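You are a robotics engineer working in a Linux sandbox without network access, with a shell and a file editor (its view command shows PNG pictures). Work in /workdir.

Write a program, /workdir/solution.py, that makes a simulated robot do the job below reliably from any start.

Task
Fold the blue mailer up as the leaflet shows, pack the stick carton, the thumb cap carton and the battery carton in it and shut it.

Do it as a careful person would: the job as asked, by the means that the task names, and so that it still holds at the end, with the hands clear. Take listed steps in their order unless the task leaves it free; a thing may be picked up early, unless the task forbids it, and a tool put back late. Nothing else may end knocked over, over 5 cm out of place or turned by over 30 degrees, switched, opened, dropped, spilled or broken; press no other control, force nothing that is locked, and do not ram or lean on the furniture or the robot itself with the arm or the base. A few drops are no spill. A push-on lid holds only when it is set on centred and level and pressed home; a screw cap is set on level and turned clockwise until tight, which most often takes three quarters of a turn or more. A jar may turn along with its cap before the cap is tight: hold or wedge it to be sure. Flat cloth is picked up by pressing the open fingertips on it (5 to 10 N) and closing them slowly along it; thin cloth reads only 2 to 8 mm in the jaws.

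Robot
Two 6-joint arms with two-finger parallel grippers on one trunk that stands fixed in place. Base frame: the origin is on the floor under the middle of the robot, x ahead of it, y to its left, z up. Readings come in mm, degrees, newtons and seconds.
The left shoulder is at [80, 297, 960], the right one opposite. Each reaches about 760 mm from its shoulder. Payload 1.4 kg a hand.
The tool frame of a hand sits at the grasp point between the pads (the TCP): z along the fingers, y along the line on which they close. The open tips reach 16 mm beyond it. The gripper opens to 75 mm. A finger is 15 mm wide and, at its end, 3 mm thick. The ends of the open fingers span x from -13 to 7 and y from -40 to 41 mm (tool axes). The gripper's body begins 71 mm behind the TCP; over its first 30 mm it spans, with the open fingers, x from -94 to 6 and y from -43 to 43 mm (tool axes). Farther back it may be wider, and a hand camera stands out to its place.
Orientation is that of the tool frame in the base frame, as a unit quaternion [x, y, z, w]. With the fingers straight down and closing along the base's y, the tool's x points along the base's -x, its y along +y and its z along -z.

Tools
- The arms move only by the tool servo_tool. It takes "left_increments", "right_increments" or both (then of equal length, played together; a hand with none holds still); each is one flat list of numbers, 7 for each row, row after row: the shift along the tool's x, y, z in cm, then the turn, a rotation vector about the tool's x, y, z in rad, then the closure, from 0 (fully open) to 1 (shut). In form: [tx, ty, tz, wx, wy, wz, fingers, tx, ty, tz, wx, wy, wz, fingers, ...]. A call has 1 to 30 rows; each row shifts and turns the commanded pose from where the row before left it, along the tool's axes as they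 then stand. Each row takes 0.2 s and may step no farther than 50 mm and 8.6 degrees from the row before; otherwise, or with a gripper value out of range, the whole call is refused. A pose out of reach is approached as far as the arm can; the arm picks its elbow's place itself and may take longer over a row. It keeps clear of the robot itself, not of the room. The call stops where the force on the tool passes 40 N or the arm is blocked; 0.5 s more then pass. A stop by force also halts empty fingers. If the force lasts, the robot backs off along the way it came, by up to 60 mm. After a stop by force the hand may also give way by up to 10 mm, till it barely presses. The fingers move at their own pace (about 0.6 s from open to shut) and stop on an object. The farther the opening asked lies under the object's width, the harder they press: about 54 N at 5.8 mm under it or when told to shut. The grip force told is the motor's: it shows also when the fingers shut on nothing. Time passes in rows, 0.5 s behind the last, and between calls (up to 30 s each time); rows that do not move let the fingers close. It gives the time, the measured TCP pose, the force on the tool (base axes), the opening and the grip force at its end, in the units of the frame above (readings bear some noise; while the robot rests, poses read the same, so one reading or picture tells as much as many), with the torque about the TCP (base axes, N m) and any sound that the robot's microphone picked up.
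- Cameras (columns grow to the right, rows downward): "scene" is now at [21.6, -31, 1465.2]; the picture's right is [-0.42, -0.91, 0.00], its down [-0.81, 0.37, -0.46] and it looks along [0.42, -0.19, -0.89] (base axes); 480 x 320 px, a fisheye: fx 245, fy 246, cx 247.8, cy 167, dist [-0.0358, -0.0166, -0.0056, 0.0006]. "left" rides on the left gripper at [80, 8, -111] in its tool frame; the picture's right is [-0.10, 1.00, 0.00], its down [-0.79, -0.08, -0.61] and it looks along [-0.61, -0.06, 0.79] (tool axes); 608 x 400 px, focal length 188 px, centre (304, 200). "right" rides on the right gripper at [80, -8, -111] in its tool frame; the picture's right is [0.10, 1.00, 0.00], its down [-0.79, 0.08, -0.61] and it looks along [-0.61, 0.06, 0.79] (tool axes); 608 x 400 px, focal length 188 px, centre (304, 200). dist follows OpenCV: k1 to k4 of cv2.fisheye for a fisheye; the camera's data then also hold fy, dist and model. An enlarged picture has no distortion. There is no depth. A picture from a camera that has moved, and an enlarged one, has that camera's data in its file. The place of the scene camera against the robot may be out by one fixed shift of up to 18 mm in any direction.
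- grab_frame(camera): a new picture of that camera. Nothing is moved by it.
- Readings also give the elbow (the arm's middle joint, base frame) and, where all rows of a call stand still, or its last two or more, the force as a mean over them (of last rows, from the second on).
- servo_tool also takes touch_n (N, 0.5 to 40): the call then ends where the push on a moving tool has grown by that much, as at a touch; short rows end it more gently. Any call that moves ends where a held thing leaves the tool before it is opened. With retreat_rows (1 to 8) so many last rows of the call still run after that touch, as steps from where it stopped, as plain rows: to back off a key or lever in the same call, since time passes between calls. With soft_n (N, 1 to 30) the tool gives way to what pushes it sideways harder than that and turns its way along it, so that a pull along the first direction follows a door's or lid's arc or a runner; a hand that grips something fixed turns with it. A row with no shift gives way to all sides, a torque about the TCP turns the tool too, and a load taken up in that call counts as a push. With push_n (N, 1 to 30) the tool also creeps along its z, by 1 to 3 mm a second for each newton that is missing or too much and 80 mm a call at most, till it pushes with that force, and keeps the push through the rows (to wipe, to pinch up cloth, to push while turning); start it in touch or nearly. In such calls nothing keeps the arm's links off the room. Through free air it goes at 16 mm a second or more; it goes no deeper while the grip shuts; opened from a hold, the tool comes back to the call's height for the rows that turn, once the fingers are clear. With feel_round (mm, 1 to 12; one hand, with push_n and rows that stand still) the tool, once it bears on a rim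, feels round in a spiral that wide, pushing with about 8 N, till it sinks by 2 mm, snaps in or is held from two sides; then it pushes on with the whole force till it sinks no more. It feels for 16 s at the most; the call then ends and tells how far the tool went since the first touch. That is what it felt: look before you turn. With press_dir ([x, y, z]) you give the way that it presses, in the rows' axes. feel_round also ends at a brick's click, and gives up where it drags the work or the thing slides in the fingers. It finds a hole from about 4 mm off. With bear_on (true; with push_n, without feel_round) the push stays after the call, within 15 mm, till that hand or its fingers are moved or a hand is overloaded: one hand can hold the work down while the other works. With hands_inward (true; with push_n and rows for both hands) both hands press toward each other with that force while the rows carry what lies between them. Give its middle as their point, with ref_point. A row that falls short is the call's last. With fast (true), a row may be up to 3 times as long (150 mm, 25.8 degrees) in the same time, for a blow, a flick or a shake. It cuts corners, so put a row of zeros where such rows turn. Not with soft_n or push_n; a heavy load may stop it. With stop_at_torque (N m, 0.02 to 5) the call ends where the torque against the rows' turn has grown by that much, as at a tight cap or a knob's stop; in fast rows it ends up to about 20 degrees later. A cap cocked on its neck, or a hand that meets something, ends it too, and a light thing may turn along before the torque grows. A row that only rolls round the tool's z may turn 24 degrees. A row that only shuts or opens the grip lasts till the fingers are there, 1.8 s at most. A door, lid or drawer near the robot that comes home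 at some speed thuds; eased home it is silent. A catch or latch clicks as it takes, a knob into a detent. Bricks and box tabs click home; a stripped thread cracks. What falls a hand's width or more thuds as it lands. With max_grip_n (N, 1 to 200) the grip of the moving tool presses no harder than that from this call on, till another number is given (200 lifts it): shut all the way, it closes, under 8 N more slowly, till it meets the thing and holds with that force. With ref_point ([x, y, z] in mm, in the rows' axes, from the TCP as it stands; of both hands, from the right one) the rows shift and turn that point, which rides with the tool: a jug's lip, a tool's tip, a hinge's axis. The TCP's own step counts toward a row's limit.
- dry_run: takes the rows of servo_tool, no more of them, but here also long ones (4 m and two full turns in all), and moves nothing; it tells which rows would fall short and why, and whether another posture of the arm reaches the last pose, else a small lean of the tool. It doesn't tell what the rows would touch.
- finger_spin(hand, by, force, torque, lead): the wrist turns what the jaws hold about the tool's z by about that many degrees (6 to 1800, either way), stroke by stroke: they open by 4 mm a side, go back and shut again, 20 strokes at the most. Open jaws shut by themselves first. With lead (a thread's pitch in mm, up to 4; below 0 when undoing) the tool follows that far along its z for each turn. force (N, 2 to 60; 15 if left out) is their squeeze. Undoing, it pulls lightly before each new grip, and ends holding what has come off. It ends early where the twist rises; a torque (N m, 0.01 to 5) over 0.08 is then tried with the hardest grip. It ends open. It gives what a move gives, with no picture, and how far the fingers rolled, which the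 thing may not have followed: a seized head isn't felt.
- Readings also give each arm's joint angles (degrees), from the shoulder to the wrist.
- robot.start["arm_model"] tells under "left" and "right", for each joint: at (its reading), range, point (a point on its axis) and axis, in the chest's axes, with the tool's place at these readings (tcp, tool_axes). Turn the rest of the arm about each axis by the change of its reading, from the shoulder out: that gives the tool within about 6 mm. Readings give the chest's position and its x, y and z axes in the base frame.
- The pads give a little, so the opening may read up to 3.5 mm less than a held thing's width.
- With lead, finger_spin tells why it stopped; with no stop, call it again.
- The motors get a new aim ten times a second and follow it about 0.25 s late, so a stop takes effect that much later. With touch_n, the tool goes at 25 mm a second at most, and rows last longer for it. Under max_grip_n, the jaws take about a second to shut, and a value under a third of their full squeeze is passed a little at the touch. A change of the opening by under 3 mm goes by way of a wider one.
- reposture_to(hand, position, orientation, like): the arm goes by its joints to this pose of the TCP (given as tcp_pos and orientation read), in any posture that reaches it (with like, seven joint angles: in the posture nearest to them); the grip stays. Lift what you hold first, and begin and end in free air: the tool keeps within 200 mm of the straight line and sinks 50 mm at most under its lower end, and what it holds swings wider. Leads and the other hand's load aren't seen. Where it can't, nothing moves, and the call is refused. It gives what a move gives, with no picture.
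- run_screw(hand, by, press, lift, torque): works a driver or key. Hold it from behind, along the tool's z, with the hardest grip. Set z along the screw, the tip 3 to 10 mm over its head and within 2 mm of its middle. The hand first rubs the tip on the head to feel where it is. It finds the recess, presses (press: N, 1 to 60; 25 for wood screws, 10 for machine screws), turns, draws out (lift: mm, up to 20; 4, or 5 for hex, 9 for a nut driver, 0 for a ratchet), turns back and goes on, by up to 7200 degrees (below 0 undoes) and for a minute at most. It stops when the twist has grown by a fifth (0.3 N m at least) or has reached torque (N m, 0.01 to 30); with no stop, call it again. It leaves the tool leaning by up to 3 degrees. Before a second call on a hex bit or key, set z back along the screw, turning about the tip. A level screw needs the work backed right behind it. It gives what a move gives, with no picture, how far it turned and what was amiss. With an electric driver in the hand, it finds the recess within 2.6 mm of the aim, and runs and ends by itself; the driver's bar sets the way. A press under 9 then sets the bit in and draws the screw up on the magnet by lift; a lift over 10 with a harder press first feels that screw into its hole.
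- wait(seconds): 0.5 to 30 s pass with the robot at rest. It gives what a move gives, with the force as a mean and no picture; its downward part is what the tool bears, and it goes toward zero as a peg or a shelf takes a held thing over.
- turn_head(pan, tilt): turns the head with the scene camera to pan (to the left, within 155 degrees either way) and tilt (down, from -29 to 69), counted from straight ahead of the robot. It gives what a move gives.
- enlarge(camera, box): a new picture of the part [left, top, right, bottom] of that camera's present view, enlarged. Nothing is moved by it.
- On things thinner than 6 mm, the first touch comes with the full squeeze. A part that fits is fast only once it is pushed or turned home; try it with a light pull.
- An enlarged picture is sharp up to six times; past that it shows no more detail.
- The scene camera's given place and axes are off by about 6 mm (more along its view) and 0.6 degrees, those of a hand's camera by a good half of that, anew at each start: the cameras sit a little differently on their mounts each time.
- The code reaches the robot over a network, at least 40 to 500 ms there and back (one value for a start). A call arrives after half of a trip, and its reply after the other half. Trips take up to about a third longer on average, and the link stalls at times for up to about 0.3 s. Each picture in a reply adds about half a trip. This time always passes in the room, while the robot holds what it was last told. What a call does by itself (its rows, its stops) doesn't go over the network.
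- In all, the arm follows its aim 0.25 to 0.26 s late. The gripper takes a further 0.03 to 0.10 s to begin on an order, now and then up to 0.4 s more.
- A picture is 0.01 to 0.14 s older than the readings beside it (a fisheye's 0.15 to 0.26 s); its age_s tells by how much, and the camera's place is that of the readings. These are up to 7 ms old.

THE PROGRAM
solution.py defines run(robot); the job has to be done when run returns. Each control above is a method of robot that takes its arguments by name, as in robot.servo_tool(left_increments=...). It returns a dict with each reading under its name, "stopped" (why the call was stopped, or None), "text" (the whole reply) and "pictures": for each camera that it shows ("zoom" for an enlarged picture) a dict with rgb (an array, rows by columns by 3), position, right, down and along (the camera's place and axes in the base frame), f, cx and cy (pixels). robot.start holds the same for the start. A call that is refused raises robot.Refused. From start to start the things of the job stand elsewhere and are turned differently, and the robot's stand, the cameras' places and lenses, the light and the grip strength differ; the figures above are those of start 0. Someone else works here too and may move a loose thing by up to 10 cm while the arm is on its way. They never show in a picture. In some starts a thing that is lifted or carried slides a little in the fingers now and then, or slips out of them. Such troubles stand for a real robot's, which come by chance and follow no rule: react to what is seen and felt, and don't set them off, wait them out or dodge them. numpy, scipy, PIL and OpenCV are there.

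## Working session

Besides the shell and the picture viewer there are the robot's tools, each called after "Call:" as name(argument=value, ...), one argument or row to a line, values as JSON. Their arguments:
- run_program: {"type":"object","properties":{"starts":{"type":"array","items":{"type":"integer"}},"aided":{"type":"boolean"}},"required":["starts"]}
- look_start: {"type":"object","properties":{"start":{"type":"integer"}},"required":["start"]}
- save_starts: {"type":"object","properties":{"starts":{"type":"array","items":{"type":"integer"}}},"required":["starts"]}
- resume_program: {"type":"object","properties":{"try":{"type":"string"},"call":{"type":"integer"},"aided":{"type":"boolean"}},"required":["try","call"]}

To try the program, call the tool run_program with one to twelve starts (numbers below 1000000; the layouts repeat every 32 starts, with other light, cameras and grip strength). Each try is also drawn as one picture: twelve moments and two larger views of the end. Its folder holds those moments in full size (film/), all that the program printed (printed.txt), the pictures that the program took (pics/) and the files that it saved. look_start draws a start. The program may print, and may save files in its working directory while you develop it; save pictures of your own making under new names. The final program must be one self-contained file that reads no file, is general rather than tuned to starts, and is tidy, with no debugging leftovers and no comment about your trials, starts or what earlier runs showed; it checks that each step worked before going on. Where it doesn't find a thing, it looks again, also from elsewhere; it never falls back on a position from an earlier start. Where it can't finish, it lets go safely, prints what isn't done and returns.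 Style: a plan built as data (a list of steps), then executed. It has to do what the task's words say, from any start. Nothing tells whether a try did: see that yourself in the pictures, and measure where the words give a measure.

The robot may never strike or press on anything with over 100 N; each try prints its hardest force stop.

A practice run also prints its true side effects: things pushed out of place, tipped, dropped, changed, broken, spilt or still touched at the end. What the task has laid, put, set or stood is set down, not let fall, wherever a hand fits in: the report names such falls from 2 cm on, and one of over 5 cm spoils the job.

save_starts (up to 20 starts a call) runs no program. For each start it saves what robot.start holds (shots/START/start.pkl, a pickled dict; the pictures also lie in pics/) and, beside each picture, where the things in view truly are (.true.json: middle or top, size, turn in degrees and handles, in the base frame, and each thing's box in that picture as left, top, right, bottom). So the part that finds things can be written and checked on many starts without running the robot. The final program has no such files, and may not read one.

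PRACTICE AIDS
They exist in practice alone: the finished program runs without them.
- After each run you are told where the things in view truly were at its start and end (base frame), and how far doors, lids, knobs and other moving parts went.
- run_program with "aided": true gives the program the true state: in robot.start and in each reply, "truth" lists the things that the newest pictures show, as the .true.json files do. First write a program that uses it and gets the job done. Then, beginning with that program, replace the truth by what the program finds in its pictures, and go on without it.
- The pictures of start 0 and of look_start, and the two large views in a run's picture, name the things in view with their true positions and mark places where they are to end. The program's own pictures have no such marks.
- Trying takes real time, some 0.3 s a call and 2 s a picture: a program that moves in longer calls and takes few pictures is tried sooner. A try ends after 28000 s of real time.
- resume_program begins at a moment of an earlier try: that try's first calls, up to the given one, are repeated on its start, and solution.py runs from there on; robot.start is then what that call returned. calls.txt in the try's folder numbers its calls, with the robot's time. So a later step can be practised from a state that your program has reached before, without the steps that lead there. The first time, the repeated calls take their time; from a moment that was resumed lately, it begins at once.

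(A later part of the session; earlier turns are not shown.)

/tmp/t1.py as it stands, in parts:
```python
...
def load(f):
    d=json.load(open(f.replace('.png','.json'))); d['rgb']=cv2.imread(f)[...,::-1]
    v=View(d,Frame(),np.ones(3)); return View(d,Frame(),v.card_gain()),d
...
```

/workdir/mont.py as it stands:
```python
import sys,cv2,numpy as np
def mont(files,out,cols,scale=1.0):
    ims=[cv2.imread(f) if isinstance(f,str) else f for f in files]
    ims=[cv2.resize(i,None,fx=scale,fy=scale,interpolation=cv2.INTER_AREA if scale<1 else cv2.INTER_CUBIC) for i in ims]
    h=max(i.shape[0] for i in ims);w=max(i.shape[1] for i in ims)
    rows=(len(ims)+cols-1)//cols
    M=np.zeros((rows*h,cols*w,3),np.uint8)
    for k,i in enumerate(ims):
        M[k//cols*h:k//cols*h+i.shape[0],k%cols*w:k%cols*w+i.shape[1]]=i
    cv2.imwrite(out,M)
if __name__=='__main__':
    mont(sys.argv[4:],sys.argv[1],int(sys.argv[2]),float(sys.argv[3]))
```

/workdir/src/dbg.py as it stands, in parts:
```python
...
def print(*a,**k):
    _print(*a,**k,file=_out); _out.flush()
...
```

```bash
cd /workdir && cat src/p5_flat.py src/dbg.py
```

```text
# ---------------------------------------------------- looking and laying out

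def flat_station(job):
    return job.station(372, 50, 62, 205)


def tilt_station(job):
    return job.station(352, 60, -20, 205)


def front_station(job):
    return job.station(392, 50, 55, 205)


def work_station(job):
    return job.station(392, 15, 55, 150)


def survey(job):
    job.together(Hand.parking)
    job.body.face(3, 62)
    job.look_at_blank()
    job.table.measure(job.body.picture("scene"))


def calibrate_hands(job, outlooks):
    """Let each hand's camera see the blank from several poses."""
    for hand in job.hands:
        for pose in outlooks:
            aim = outlook(hand.arm, job.box, *pose)
            if aim:
                hand.go(hand.reach([aim, aim]))
                sight_blank(job.body, hand.arm, job.box)
        hand.park()
    job.home = np.mean([hand.arm.tool.p - hand.arm.reading.p for hand in job.hands], axis=0)


def calibrated(job):
    """The blank has stayed where it was, and both hands have seen it."""
    before = job.box
    job.look_at_blank()
    if not job.is_at(before, 3, 1):
        for hand in job.hands:
            hand.arm.sightings = [seen for seen in hand.arm.sightings if seen[0] is not before]
        return False
    return all(sum(seen[0] is before for seen in hand.arm.sightings) >= 2 for hand in job.hands)


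def slide_blank(job):
    """Press a fingertip of each hand on the blank, and slide and turn it toward its place, stroke by stroke."""
    goal = flat_station(job)
    for _ in range(7):
        if job.is_at(goal, 12, 3):
            return
        start = job.box
        end = start.toward(goal, min(1, 50 / (abs(turn_of(goal.R @ start.R.T)[2]) + 1e-6)))
        middle = start.toward(end, 0.5)

        def touching(hand, share, force=0, up=0, pull=0):
            spot = middle.inverse()(middle((0, 30, BOARD)) - 100 * hand.side * Y)
            point, way = start.toward(end, share)(spot) + up * Z, end(spot) - start(spot)
            out = (point - shoulder(hand.name)) * (1, 1, 0)
            R = tool_axes(lean(heading(out), np.interp(np.linalg.norm(out), (300, 650), (5, 42))), -out)
            push = pull * way / max(10, np.linalg.norm(way)) - force * Z
            return Aim(Frame(point, R) @ Frame(-HEEL), 0, push, HEEL)

        job.together(lambda hand: hand.reach([touching(hand, 0, up=70), touching(hand, 0, up=12)])
                     + [touching(hand, 0, 1).slowly()] + [touching(hand, 0, 7)] * 2)
        job.together(lambda hand: [touching(hand, share, 7, pull=3) for share in np.linspace(0, 1, 8)]
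                     + [touching(hand, 1, 7, pull=3), touching(hand, 1, 7), touching(hand, 1)], step=12)
        job.together(lambda hand: [touching(hand, 1, up=10), touching(hand, 1, up=70)])
        job.together(Hand.parking)
        job.box = end
        job.look_at_blank()


# ----------------------------------------------------------------- cartons

PAD = vec(0, 0, 9)
CARTON_GRIP = 20
BEDS = (vec(-33, 2, 3), vec(32, 2, 3), vec(0, 2, 20))


def distance(point):
    return np.linalg.norm((point - shoulder("right"))[:2])


def carton_grip(frame, pitch, opening=0, up=0):
    """The fingers across a carton, the hand leaning by pitch toward the carton's +x end."""
    return Aim(frame @ Frame((0, 0, 12 + up), turned(ALONG, y=pitch)) @ Frame(-PAD), opening, touch=PAD)


def pitches(arm, frame, up):
    """The leans at which the arm reaches a carton that lies so, and can raise it."""
    return [pitch for pitch in (*range(-10, 45, 5), 44, 47)
            if arm.margin([carton_grip(frame, pitch), carton_grip(frame, pitch, up=up)]) > 5]


def grips(arm, frame):
    """The ways of taking a carton that lies so: by which of its ends the hand stands, and its lean."""
    return [(end, pitch) for end in (0, 180) for pitch in pitches(arm, frame @ Frame(R=turn(Z * end)), 50)]


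def choose_grip(takes, puts):
    """The best pair of a way of taking and a lean for setting down; they may differ a little."""
    options = [(3 * abs(put - pitch) + abs(pitch - 20), end, pitch, put) for end, pitch in takes for put in puts
               if abs(put - pitch) <= 17]
    return min(options)[1:] if options else None


def pick_up(job, carton, end, pitch):
    hand = job.right

    def grip(opening, up=0):
        return carton_grip(carton.frame @ Frame(R=turn(Z * end)), pitch, opening, up)

    wide = carton.size[1] + 26
    hand.go(hand.reach([grip(wide, 50)] * 2), grip=FULL_GRIP)
    look_again(job, carton)
    hand.go([grip(wide, 25), grip(wide).slowly(8)])
    hand.go([grip(0)] * 6 + [grip(0, 40).slowly(15)], grip=CARTON_GRIP)
    check_held(hand, carton)


def look_again(job, carton):
    """See with the hand's camera that the carton still lies where it did."""
    seen = carton.fit(job.body.picture("right"), carton.frame.p)
    if seen is None or np.linalg.norm(seen.p - carton.frame.p) > 15:
        raise Failed(f"the {carton.name} is not where it was")
    carton.frame = level_frame(*seen.p, heading(carton.frame.R[:, 0])
                               + wrap(heading(seen.R[:, 0]) - heading(carton.frame.R[:, 0]), 180))


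def check_held(hand, carton):
    if abs(hand.arm.opening - carton.size[1]) > 6:
        raise Failed(f"the {carton.name} is not in the fingers")


def work_area(job):
    """The cells of the table that the blank or a low hand will pass over."""
    stations = [job.box, flat_station(job), tilt_station(job)]
    area = job.table.under_blank([a.toward(b, share) for a, b in zip(stations, stations[1:])
                                  for share in np.linspace(0, 1, 30)])
    for station in (tilt_station(job), front_station(job), work_station(job)):
        job.table.fill(area, station([(0, -110, 0), (340, -110, 0), (340, 62, 0), (0, 62, 0)]))
    return cv2.dilate(area, cv2.getStructuringElement(cv2.MORPH_ELLIPSE, (7, 7)))


def overlaps(job, area, carton, frame, grown=(0, 0)):
    return job.table.sample(area, frame(carton.footprint(grown))).any()


def under_others(job, carton):
    area = np.zeros(job.table.SHAPE, np.uint8)
    for other in job.cartons:
        if other is not carton and other not in job.packed:
            job.table.fill(area, other.frame(other.outline((6, 6))))
    return area


def carry_aside(job, carton, within=np.inf):
    """Carry a carton to the nearest place out of the work's way; False if there is none to be reached."""
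    hand, table = job.right, job.table
    takes, taken, barred = grips(hand.arm, carton.frame), under_others(job, carton), job.work_area | 1 - table.top
    spots = [vec(x, y, table.height) for x in np.arange(table.front + 40, 720, 6)
             for y in np.arange(table.right + 24, table.right + 200, 12)]
    for place in (level_frame(*spot, 180) for spot in sorted(spots, key=distance) if distance(spot) < within):
        if takes and not overlaps(job, barred, carton, place) and not overlaps(job, taken, carton, place, (0, 16)):
            choice = choose_grip(takes, pitches(hand.arm, place, 45))
            if choice:
                break
    else:
        return False
    end, pitch, put = choice
    pick_up(job, carton, end, pitch)
    hand.go(hand.reach([carton_grip(place, put, up=45)]))
    check_held(hand, carton)
    down, wide = carton_grip(place, put, up=carton.size[0] / 2 * sin(abs(put - pitch))), carton.size[1] + 14
    hand.go([down.shifted(Z * 10), down.slowly(), down.shifted(STILL, -Z)])
    hand.go([down.opened(wide)] * 3 + [carton_grip(place, put, wide, 50)], grip=FULL_GRIP)
    carton.frame = place
    return True


def draw_near(job, carton, mailer):
    """Press a fingertip on a carton that lies too far off to be gripped, and slide it nearer; False if not."""
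    hand, start = job.right, carton.frame
    out = heading(start.p - shoulder("right"))
    barred = under_others(job, carton) | mailer | 1 - job.table.top
    shifts = [length * vec(cos(out + aside), sin(out + aside), 0) for length in range(-50, -160, -15)
              for aside in (0, 15, -15, 30, -30, 45, 60)]
    for shift in shifts:
        if grips(hand.arm, Frame(start.p + 0.75 * shift, start.R)) and not any(
                overlaps(job, barred, carton, Frame(start.p + share * shift, start.R)) for share in (0.4, 0.7, 1)):
            break
    else:
        return False

    def touching(tilt, share=0.0, force=0, up=0):
        R = tool_axes(lean(out, tilt), lean(out - 90, 90))
        point = carton.frame.p + 10 * unit(shift) + share * shift + Z * (carton.size[2] + up)
        return Aim(Frame(point, R) @ Frame(-TIP), 0, force * (0.4 * unit(shift) * (share > 0) - Z))

    tilt = next((tilt for tilt in range(30, 64, 3) if hand.arm.margin([touching(tilt), touching(tilt, up=40)]) > 4), 0)
    if not tilt:
        return False
    hand.go(hand.reach([touching(tilt, up=40)] * 2))
    look_again(job, carton)
    hand.go([touching(tilt, up=10), touching(tilt).slowly(), touching(tilt, 0, 4)]
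            + [touching(tilt, share, 4).slowly(10) for share in (0.05, 1)]
            + [touching(tilt, 1)] * 2 + [touching(tilt, 1, up=50)])
    return True


def find_cartons(job):
    """The cartons that are not packed yet, as they lie now, the nearest first."""
    job.right.park()
    cartons = [carton for carton in job.cartons if carton not in job.packed]
    for carton in cartons:
        job.look_for(carton)
    return sorted(cartons, key=lambda carton: distance(carton.frame.p))


def clear_cartons(job):
    """Move the cartons that are in the work's way to the side of the table."""
    job.work_area = work_area(job)
    core = cv2.erode(job.work_area, np.ones((5, 5)))
    for _ in range(6):
        cartons = find_cartons(job)
        misplaced = [carton for carton in cartons if overlaps(job, core, carton, carton.frame)]
        if not misplaced:
            return
        blank = job.table.under_blank([job.box])
        if not (sum(carry_aside(job, carton) for carton in misplaced)
                or any(draw_near(job, carton, blank) for carton in misplaced if not grips(job.right.arm, carton.frame))
                or any(carry_aside(job, carton, distance(carton.frame.p) - 10) for carton in cartons)):
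            break
    raise Failed("there is no room for the cartons")


def pack(job, bed):
    """Set the nearest carton down on a bed in the box, and see that it lies there."""
    hand = job.right
    for _ in range(4):
        carton = find_cartons(job)[0]
        job.look()
        place, height = job.box @ Frame(bed), 92 - bed[2]
        takes = grips(hand.arm, carton.frame)
        choice = choose_grip(takes, [pitch for pitch in pitches(hand.arm, place, height) if 15 <= pitch <= 30])
        if choice:
            break
        box = np.zeros(job.table.SHAPE, np.uint8)
        job.table.fill(box, job.box([(-110, -70, 0), (110, -70, 0), (110, 70, 0), (-110, 70, 0)]))
        if not (carry_aside(job, carton) or draw_near(job, carton, box)):
            break
    if not choice:
        raise Failed(f"the {carton.name} is out of reach")
    end, pitch, put = choice
    pick_up(job, carton, end, pitch)
    over = carton_grip(place, put, up=height)
    beside = over.shifted(job.box.R @ vec(150, -10, 0))
    hand.go(hand.reach([beside, over]))
    check_held(hand, carton)
    down, wide = carton_grip(place, put, up=2), carton.size[1] + 7
    hand.go([down.shifted(Z * 15).slowly(12), down.slowly()])
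    hand.go([down.opened(wide)] * 3 + [over.opened(wide).slowly(12), beside.opened(wide)], grip=FULL_GRIP)
    hand.park()
    seen = carton.fit(job.body.close_up(place.p, 130), place.p)
    if seen is None or (np.abs(job.box.inverse()(carton.corners(seen))[:, :2]) > (74, 52)).any():
        raise Failed(f"the {carton.name} is not on its bed")
    job.packed.append(carton)




# ================================================================== DEBUG
import pickle,base64,sys,zlib,types,copy,traceback,time as _time
np.set_printoptions(precision=0,suppress=True,linewidth=170)
_m=types.ModuleType('solmod'); sys.modules['solmod']=_m
for _k,_v in list(globals().items()):
    if isinstance(_v,type) and _v.__module__==Frame.__module__ and _v is not Frame: _v.__module__='solmod'; setattr(_m,_k,_v)
Frame.__module__='solmod'; _m.Frame=Frame
_out=open('log.txt','w'); _print=print
def print(*a,**k):
    _print(*a,**k,file=_out); _out.flush()
STATE=None; STOP=None; LOUD=0; TRIES=None; EXTRA=None
def short(n): return ''.join(w[0] for w in n.split()).upper().replace('BM','')
CODE={'FW':'front','BW':'back','L':'lid','TF':'tuck'}
for _s in('left','right'):
    for _c,_n in(('FE','front ear'),('BE','back ear'),('OW','wall'),('WT','top'),('IW','inner'),('LW','wing')): CODE[_s[0].upper()+_c]=f'{_s} {_n}'
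NAME={v:k for k,v in CODE.items()}; KNOWN={}; LAST={}
def tthing(name): return KNOWN.get(name)
def tangles(full=False):
    o=[]
    for n,t in sorted(KNOWN.items()):
        if 'now' in t and (abs(t['now']-LAST.get(n,0))>3 or full and abs(t['now'])>3): o.append(f"{short(n)}={t['now']:.0f}"); LAST[n]=t['now']
    t=tthing('blue mailer')
    return (f"M({t['centre'][0]:.0f},{t['centre'][1]:.0f},{t['yaw']+90:.0f})"+(f" t{t['tilt']:.0f}" if t['tilt']>2 else '')+' ' if t else '')+' '.join(o)
class Spy:
    def __init__(s,r): s.r=r; s.start=r.start; s.n=0; s.see(r.start)
    def see(s,r): KNOWN.update({t['name']:t for t in r.get('truth') or []})
    def __getattr__(s,k):
        def f(**kw):
            s.n+=1; r=getattr(s.r,k)(**kw)
            for l in r.get('text','').splitlines():
                if k in('servo_tool','wait') and not l.startswith(('left_','right_','chest','head','time','stops so')) and 'joints allow' not in l and l.strip(): print('   >>',s.n,l[:120])
            s.see(r); return r
        return f
class _P(pickle.Pickler):
    def persistent_id(s,o):
        if isinstance(o,Spy): return 'spy'
        if isinstance(o,Hold): return [k for k,v in globals().items() if v is o][0]
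class _U(pickle.Unpickler):
    def persistent_load(s,p): return SPY if p=='spy' else globals()[p]
def save_state(job,i):
    import io
    b=job.body; keep=b.reply,b.wide; b.reply=None
    if b.wide: b.wide=copy.copy(b.wide); b.wide.rgb=np.zeros(b.wide.rgb.shape,np.uint8); b.wide.blue=None
    f=io.BytesIO(); _P(f).dump((job,SPY.n,i,DBG)); b.reply,b.wide=keep
    open(f'st_{i}.pkl','wb').write(zlib.compress(f.getvalue()))
DBG={'off':np.zeros(3)}
def box_err(job):
    t=tthing('blue mailer')
    if not t: return ''
    e=(job.box.p-DBG['off']-t['centre'])@job.box.R
    return f"e({e[0]:.0f},{e[1]:.0f},{wrap(heading(job.box.R[:,0])-t['yaw']):.0f})"
_look=Job.look
def look(job,doubts=(),*a,**k):
    r=_look(job,doubts,*a,**k)
    tr={CODE.get(short(n)):t['now'] for n,t in KNOWN.items() if 'now' in t}
    if LOUD>=1: print('    look',SPY.n,box_err(job),' '.join(f"{NAME[n]}={job.angles[n]:.0f}/{tr.get(n,np.nan):.0f}" for n in dict(doubts)),f'mis{job.misfit if hasattr(job,"misfit") else r:.0f}')
    return r
Job.look=look
_blank=Job.look_at_blank
def look_at_blank(job):
    _blank(job); t=tthing('blue mailer')
    if t: DBG['off']=job.box.p-t['centre']
Job.look_at_blank=look_at_blank
_go=Hand.go
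def go(h,*a,**k):
    _go(h,*a,**k)
    f=sys._getframe(1)
    if LOUD>=2 and h.job.box: print(f'      {SPY.n} {h.name[0]} {f.f_code.co_name}',h.miss(),'F',h.arm.force@h.job.box.R*(h.side,1,1),f'w{h.arm.opening:.1f}',tangles())
    if LOUD>=3 and h.job.box and f.f_code.co_name not in('park','release','calibrate_hands'): h.job.body.close_up((h.job.box((0,20,50))+h.arm.tool.p)/2,170)
Hand.go=go
_recover=recover
def recover(job):
    e=sys.exc_info()
    if e[1]: print('  ! failed',SPY.n,str(e[1])[:90],[f'{f.name}:{f.lineno}' for f in traceback.extract_tb(e[2])[1:] if f.name not in('<lambda>','go','move','look')][:3],tangles())
    _recover(job)
def run(robot):
    global SPY,ATTEMPTS
    import io
    SPY=Spy(robot); first=0; t0=_time.time()
    if TRIES: ATTEMPTS=TRIES
    if STATE: job,SPY.n,first,d=_U(io.BytesIO(zlib.decompress(base64.b64decode(STATE)))).load(); DBG.update(d); job.body.reply=robot.start
    else: job=Job(SPY)
    SPY.job=job
    if EXTRA: return EXTRA(job)
    for i,step in list(enumerate(make_plan(job)))[first:STOP]:
        save_state(job,i); chk=step.check
        def check():
            ok=chk()
            if not ok: print('  ! check',SPY.n,tangles())
            return ok
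        step.check=check
        reason=perform(job,step)
        if LOUD or reason: print(f'{i} {step.name[:26]} c{SPY.n} {_time.time()-t0:.0f}s',reason or '',tangles())
        if reason: _print(i,step.name,reason); return
    _print('END'); save_state(job,i+1); print('END',SPY.n,f'{_time.time()-t0:.0f}s',tangles(True))
```

Call:
resume_program(
  try="079_start11",
  call=98,
  aided=true,
)

```text
start 11: the program ran to its end; ended at 283 s after 30 calls; force stops 0; side effects: spares box back is still touched; picture: runs/080_start11/film.png
truly, at the start (base frame, mm): blue mailer middle [407.0, 59.0, 741.0], turned -83.0 degrees; stick carton middle [381.0, -243.0, 748.0], turned 163.0 degrees; blue mailer inside top [411.0, 59.0, 743.0], turned -83.0 degrees; thumb cap carton middle [583.0, -174.0, 748.0], turned 2.0 degrees; battery carton middle [354.0, -139.0, 748.0], turned -106.0 degrees; blue mailer front wall middle [321.0, 48.0, 741.0], turned to 0.0 degrees (shut 90.0, open 0.0); blue mailer right front ear middle [336.0, -59.0, 741.0], turned to -0.0 degrees (shut 90.0, open 0.0); blue mailer left front ear middle [308.0, 155.0, 741.0], turned to -0.0 degrees (shut 90.0, open 0.0); blue mailer right inner wall middle [432.0, -140.0, 741.0], turned to -0.0 degrees (shut 90.0, open 0.0); blue mailer right wall top middle [428.0, -103.0, 741.0], turned to -0.0 degrees (shut 90.0, open 0.0); blue mailer right outer wall middle [423.0, -64.0, 741.0], turned to -0.0 degrees (shut 90.0, open 0.0); blue mailer left outer wall middle [391.0, 182.0, 741.0], turned to -0.0 degrees (shut 90.0, open 0.0); blue mailer left wall top middle [386.0, 220.0, 741.0], turned to -0.0 degrees (shut 90.0, open 0.0); blue mailer back wall middle [493.0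, 70.0, 741.0], turned to -0.0 degrees (shut 90.0, open 0.0); blue mailer right back ear middle [505.0, -37.0, 741.0], turned to 0.0 degrees (shut 90.0, open 0.0); blue mailer left inner wall middle [381.0, 258.0, 741.0], turned to -0.0 degrees (shut 90.0, open 0.0)
truly, at the end (base frame, mm): blue mailer middle [383.0, 59.0, 742.0], turned -91.0 degrees; stick carton middle [497.0, -291.0, 748.0], turned 179.0 degrees; blue mailer inside top [387.0, 59.0, 743.0], turned -91.0 degrees; thumb cap carton middle [583.0, -174.0, 748.0], turned 2.0 degrees; battery carton middle [493.0, -233.0, 748.0], turned 179.0 degrees; blue mailer right back ear middle [466.0, -50.0, 742.0], turned to 0.3 degrees (shut 90.0, open 0.0); blue mailer front wall middle [296.0, 61.0, 742.0], turned to -0.3 degrees (shut 90.0, open 0.0); blue mailer back wall middle [470.0, 57.0, 741.0], turned to 0.1 degrees (shut 90.0, open 0.0); blue mailer right lid wing middle [552.0, -47.0, 742.0], turned to 0.5 degrees (shut 90.0, open 0.0); blue mailer lid middle [555.0, 56.0, 742.0], turned to 0.3 degrees (shut 90.0, open 0.0); blue mailer left front ear middle [299.0, 168.0, 742.0], turned to -0.0 degrees (shut 90.0, open 0.0); blue mailer right outer wall middle [380.0, -65.0, 742.0], turned to 0.1 degrees (shut 90.0, open 0.0); blue mailer right front ear middle [295.0, -47.0, 742.0], turned to -0.0 degrees (shut 90.0, open 0.0); blue mailer right wall top middle [380.0, -104.0, 742.0], turned to 0.1 degrees (shut 90.0, open 0.0); blue mailer left outer wall middle [385.0, 183.0, 742.0], turned to 0.1 degrees (shut 90.0, open 0.0); blue mailer tuck flap middle [637.0, 54.0, 742.0], turned to -0.0 degrees (shut 90.0, open 0.0)
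truly, parts that move: blue mailer front wall turns from 90 (shut) to 0 (open) degrees: 0 at the start, -0.3 to 6.1 on the way, -0.3 at the end; blue mailer right front ear turns from 90 (shut) to 0 (open) degrees: -0 at the start, -0 to -0 on the way, -0 at the end; blue mailer left front ear turns from 90 (shut) to 0 (open) degrees: -0 at the start, -0 to 0.1 on the way, -0 at the end; blue mailer right inner wall turns from 90 (shut) to 0 (open) degrees: -0 at the start, -0 to -0 on the way, 0 at the end; blue mailer right wall top turns from 90 (shut) to 0 (open) degrees: -0 at the start, -0 to 0.1 on the way, 0.1 at the end; blue mailer right outer wall turns from 90 (shut) to 0 (open) degrees: -0 at the start, -0 to 0.5 on the way, 0.1 at the end; blue mailer left outer wall turns from 90 (shut) to 0 (open) degrees: -0 at the start, -0 to 0.1 on the way, 0.1 at the end; blue mailer left wall top turns from 90 (shut) to 0 (open) degrees: -0 at the start, -0 to -0 on the way, 0 at the end
```

```bash
cd /workdir && cat runs/080_*/log.txt; ls runs/080_*/pics | head
```

```text
TRY 0 6 4 miss [ 3.  3. -1.] F [-2. -5.  1.] FW 1.5 [ 3.  2. -2.] rest 1.0 M(377,52,2) 
TRY 28 6 4 miss [ 4.  4. -2.] F [-1. -4.  1.] FW 1.7 [ 4.  3. -1.] rest 1.0 M(378,53,2) 
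TRY 0 6 2 miss [ 2.  3. -3.] F [-2. -4.  0.] FW 1.8 [ 2.  2. -1.] rest 1.0 M(378,53,2) 
TRY 0 6 7 miss [ 6.  7. -2.] F [-2. -6.  0.] FW 1.8 [ 6.  6. -1.] rest 1.0 M(380,55,1) 
TRY 28 12 4 miss [ 4.  7. -2.] F [-0. -5. -0.] FW 1.8 [ 4.  6. -1.] rest 1.0 M(380,55,1) 
TRY 28 6 7 miss [ 5.  9. -2.] F [-1. -6.  0.] FW 1.7 [ 5.  8. -1.] rest 1.0 M(381,57,0) 
TRY 0 15 4 miss [1. 8. 0.] F [-2. -5.  1.] FW 1.6 [ 1.  7. -1.] rest 1.0 M(381,57,0) 
TRY 28 6 2.5 miss [ 3.  7. -3.] F [-1. -3.  0.] FW 1.6 [ 2.  6. -1.] rest 1.0 M(381,57,0) 
TRY 0 6 4 miss [ 3.  8. -2.] F [-3. -5. -0.] FW 6.1 [ 6. -2. -3.] rest -0.3 M(383,59,-1) 
126_zoom.json
126_zoom.png
129_zoom.json
129_zoom.png
```

View /workdir/runs/080_start11/film.png

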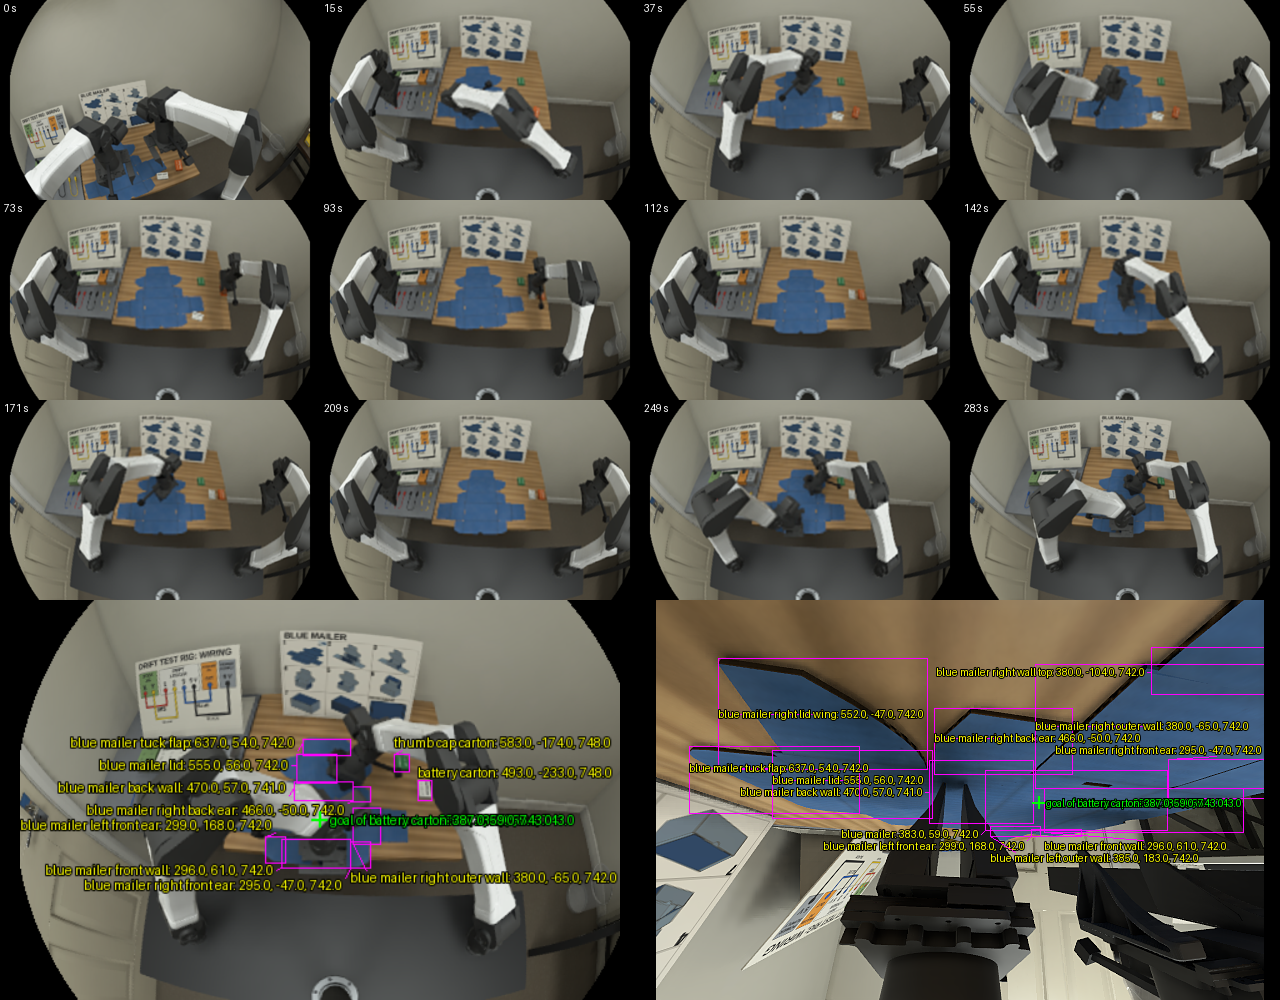

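```bash
cd /workdir && ls runs/080_*/ runs/080_*/film runs/080_*/pics; grep -l "spares" shots/11/pics/*.true.json | head -3; python3 - <<'P'
import json,glob
for f in glob.glob('shots/11/pics/*.true.json')[:1]:
    d=json.load(open(f)); 
    d=d if isinstance(d,list) else d.get('things',d)
    for t in d:
        print(str(t)[:200])
P
tail -30 runs/080_*/calls.txt | cut -c1-150
```

```text
runs/080_start11/:
calls.txt
film
film.png
log.txt
pics
printed.txt
solution.py

runs/080_start11/film:
00_0s.png
01_15s.png
02_37s.png
03_55s.png
04_73s.png
05_93s.png
06_112s.png
07_142s.png
08_171s.png
09_209s.png
10_249s.png
11_283s.png

runs/080_start11/pics:
126_zoom.json
126_zoom.png
129_zoom.json
129_zoom.png
{'name': 'blue mailer', 'centre': [407.0, 59.0, 741.0], 'size': [176.0, 103.0, 3.0], 'yaw': -83.0, 'tilt': 0, 'foot_top_z': [740.0, 743.0], 'box': [159, 262, 214, 312]}
{'name': 'stick carton', 'centre': [381.0, -243.0, 748.0], 'size': [62.0, 36.0, 17.0], 'yaw': 163.0, 'tilt': 0, 'foot_top_z': [740.0, 757.0], 'box': [263, 256, 277, 275]}
{'name': 'blue mailer inside', 'top': [411.0, 59.0, 743.0], 'size': [132.0, 76.0], 'yaw': -83.0}
{'name': 'thumb cap carton', 'centre': [583.0, -174.0, 748.0], 'size': [52.0, 40.0, 16.0], 'yaw': 2.0, 'tilt': 0, 'foot_top_z': [740.0, 756.0]}
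{'name': 'battery carton', 'centre': [354.0, -139.0, 748.0], 'size': [56.0, 36.0, 16.0], 'yaw': -106.0, 'tilt': 0, 'foot_top_z': [740.0, 756.0], 'box': [235, 276, 254, 288]}
{'name': 'blue mailer front wall', 'centre': [321.0, 48.0, 741.0], 'moves': 'turns', 'axis': [-0.13, 0.99, 0.0], 'pivot': [356.0, 52.0, 741.0], 'now': 0.0, 'shut_open': [90.0, 0.0], 'box': [162, 284, 
{'name': 'blue mailer right front ear', 'centre': [336.0, -59.0, 741.0], 'handles': [[342.0, -75.0, 741.0]], 'moves': 'turns', 'axis': [-0.99, -0.13, 0.0], 'pivot': [331.0, -37.0, 741.0], 'now': -0.0,
{'name': 'blue mailer left front ear', 'centre': [308.0, 155.0, 741.0], 'handles': [[310.0, 172.0, 741.0]], 'moves': 'turns', 'axis': [0.99, 0.13, 0.0], 'pivot': [309.0, 132.0, 741.0], 'now': -0.0, 's
{'name': 'blue mailer right inner wall', 'centre': [432.0, -140.0, 741.0], 'handles': [[436.0, -168.0, 741.0]], 'moves': 'turns', 'axis': [-0.99, -0.13, 0.0], 'pivot': [428.0, -106.0, 741.0], 'now': -
{'name': 'blue mailer right wall top', 'centre': [428.0, -103.0, 741.0], 'moves': 'turns', 'axis': [-0.99, -0.13, 0.0], 'pivot': [427.0, -99.0, 741.0], 'now': -0.0, 'shut_open': [90.0, 0.0]}
{'name': 'blue mailer right outer wall', 'centre': [423.0, -64.0, 741.0], 'moves': 'turns', 'axis': [-0.99, -0.13, 0.0], 'pivot': [418.0, -29.0, 741.0], 'now': -0.0, 'shut_open': [90.0, 0.0], 'box': [
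{'name': 'blue mailer left outer wall', 'centre': [391.0, 182.0, 741.0], 'moves': 'turns', 'axis': [0.99, 0.13, 0.0], 'pivot': [396.0, 146.0, 741.0], 'now': -0.0, 'shut_open': [90.0, 0.0], 'box': [136
{'name': 'blue mailer left wall top', 'centre': [386.0, 220.0, 741.0], 'moves': 'turns', 'axis': [0.99, 0.13, 0.0], 'pivot': [387.0, 217.0, 741.0], 'now': -0.0, 'shut_open': [90.0, 0.0], 'box': [135, 
{'name': 'blue mailer back wall', 'centre': [493.0, 70.0, 741.0], 'moves': 'turns', 'axis': [0.13, -0.99, 0.0], 'pivot': [458.0, 65.0, 741.0], 'now': -0.0, 'shut_open': [90.0, 0.0], 'box': [180, 250, 
{'name': 'blue mailer right back ear', 'centre': [505.0, -37.0, 741.0], 'handles': [[504.0, -54.0, 741.0]], 'moves': 'turns', 'axis': [-0.99, -0.13, 0.0], 'pivot': [505.0, -14.0, 741.0], 'now': 0.0, '
{'name': 'blue mailer left inner wall', 'centre': [381.0, 258.0, 741.0], 'handles': [[378.0, 285.0, 741.0]], 'moves': 'turns', 'axis': [0.99, 0.13, 0.0], 'pivot': [386.0, 224.0, 741.0], 'now': -0.0, '
99 215.3 s servo_tool
100 216.5 s servo_tool
101 216.7 s enlarge
102 222.0 s servo_tool
103 224.1 s servo_tool
104 225.4 s servo_tool
105 228.9 s servo_tool
106 231.0 s servo_tool
107 232.2 s servo_tool
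108 235.8 s servo_tool
109 237.9 s servo_tool
110 239.1 s servo_tool
111 242.2 s servo_tool
112 244.3 s servo_tool
113 245.7 s servo_tool
114 249.4 s servo_tool
115 251.4 s servo_tool
116 252.8 s servo_tool
117 255.8 s servo_tool
118 257.9 s servo_tool
119 259.3 s servo_tool
120 262.8 s servo_tool
121 264.8 s servo_tool
122 266.1 s servo_tool
123 269.5 s servo_tool
124 271.5 s servo_tool
125 272.8 s servo_tool
126 276.4 s servo_tool
127 281.8 s servo_tool
128 283.2 s servo_tool
```

```bash
cd /workdir && grep -n "def lift" -A32 dev/xlib.py | tail -50; ls dev old old/dev_explore 2>/dev/null | head -80
```

```text
65:def lift(j,hand,hinge,az,L,strokes=(55,),N=13,P=6,gap=4,swings=range(-30,31,10),sides=(1,-1),skew=0):
66-    b=j.body; mv=lambda w,**k:j.move(**{hand:w},**k); d=lean(az,90); ax=np.cross(Z,d); arm=b.arms[hand]; G=min(75,L+gap+2)
67-    def A(a,side,swing,g=G,N=0,dz=0,w=G,off=0,T=0):
68-        R=turn(ax*a)@turn(Z*skew)@tool_axes(-Z,side*ax)@turn(Y*swing)
69-        inner=vec(-7*np.sign(swing)*min(1,abs(swing)/10),np.sign(R[:,1]@(turn(ax*a)@d))*w/2,16)
70-        return j.aim(vec(hinge,3+dz)+d*off,R,g,T*d-N*Z,inner)
71-    side,swing=best(j,hand,lambda s,w:[A(a,s,w) for a in (0,max(strokes))],[(abs(s)*.3,sd,s) for sd in sides for s in swings],10)
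72-    S=lambda a,*r,**k:A(a,side,swing,*r,**k)
73-    o=G-L-gap; a0=-np.degrees(3/G)-1.6
74-    mv(b.swing(hand,S(0,dz=70,off=o))+[S(0,dz=12,off=o),S(a0,N=2,off=o).slowly(),S(a0,N=N,off=o)]); tstat(j,'down',hand)
75-    for i,stroke in enumerate(strokes):
76-        w=L-1 if i==0 else L*cos(25); a0=a0*(i==0)
77-        mv([S(a0,(G+w-3)/2,N-3,w=w,T=2)]*2+[S(a0,w-3,N-3,w=w-3,T=2)]*3,grip=16); tstat(j,'near',hand)
78-        low=w-7
79-        mv([S(a0,low,N,w=w-2,T=1)]*2,grip=P); b.picture(hand); tstat(j,'shut',hand); w=max(arm.opening,w-8)
80-        mv([S(a,low,N,w=w) for a in (-3,-1.5,0,1.5,3,5,8,12)]); shot(j); tstat(j,'12',hand)
81-        if arm.opening<low+1 and 'BW' not in angles(SPY.truth): mv([S(0,G,0,dz=50)],grip=200); return False
82-        mv([S(a,0,N,w=w) for a in range(15,stroke+1,5)],grip=8); shot(j); tstat(j,'stroke',hand)
83-        if len(strokes)==1:
84-            mv([S(stroke,75,6)]*3+[S(stroke,75,0),S(stroke-10,75,0,dz=40),S(10,75,0,dz=110)],grip=200); return True
85-        mv([S(stroke,G,6)]*2+[S(a,G,6) for a in range(stroke,-1,-5)]+[S(0,G,6)])
86-    mv([S(0,G,0),S(0,G,0,dz=70)],grip=200); return True
87-def park(j,hand): j.move(**{hand:j.body.swing(hand,park_aim(hand))},step=45)
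88-def elastic(a): return np.radians(min(a,0.44*a+5.5))
89-def press(j,hand,H,F=22):
90-    "H(F,dz) -> aim"
91-    j.move(**{hand:j.body.swing(hand,H(dz=90))+[H(dz=12),H((0,0,-2)).slowly(),H((0,0,-F))]})
92-def hand_of(s): return 'right' if s>0 else 'left'
93-def HS(j,s): return lambda F=(0,0,0),dz=0: j.aim((150,-8,3+dz),turn(Y*36)@tool_axes(-Z,X),62,F,(6,0,15),s)
94-def unpress(j,hand,H): j.move(**{hand:[H(),H(),H(dz=10),H(dz=130)]})
95-def trim(j,hand,A,way,tries=3,most=6):
96-    arm=j.body.arms[hand]; add=0
97-    for i in range(tries):
dev:
an1.py
an2.py
an3.py
an4.py
an5.py
an6.py
base.py
dbg.py
e1.py
e2.py
e3.py
e4.py
e5.py
e6.py
fake.py
lay.py
lay2.py
off.py
p0_geom.py
p1_arm.py
p2_vision.py
p3_calib.py
p4_job.py
scan.py
st.py
vis0.py
x1.py
x10.py
x11.py
x12.py
x13.py
x14.py
x15.py
x16.py
x17.py
x18.py
x19.py
x2.py
x20.py
x21.py
x22.py
x23.py
x24.py
x26.py
x27.py
x3.py
x4.py
x5.py
x6.py
x7.py
x8.py
x9.py
xlib.py

old:
dev_explore

old/dev_explore:
an1.py
an2.py
an3.py
an4.py
an5.py
an6.py
base.py
dbg.py
e1.py
e2.py
e3.py
e4.py
e5.py
e6.py
fake.py
lay.py
lay2.py
off.py
p0_geom.py
p1_arm.py
p2_vision.py
```

```bash
cd /workdir && python3 mont.py m.png 2 1.3 runs/080_*/pics/126_zoom.png runs/080_*/pics/129_zoom.png runs/080_*/film/10* runs/080_*/film/11*; grep -rl "spares" shots/*/pics/*.true.json | head -3; grep -n "def lift" dev/*.py
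```

```text
dev/xlib.py:65:def lift(j,hand,hinge,az,L,strokes=(55,),N=13,P=6,gap=4,swings=range(-30,31,10),sides=(1,-1),skew=0):
```

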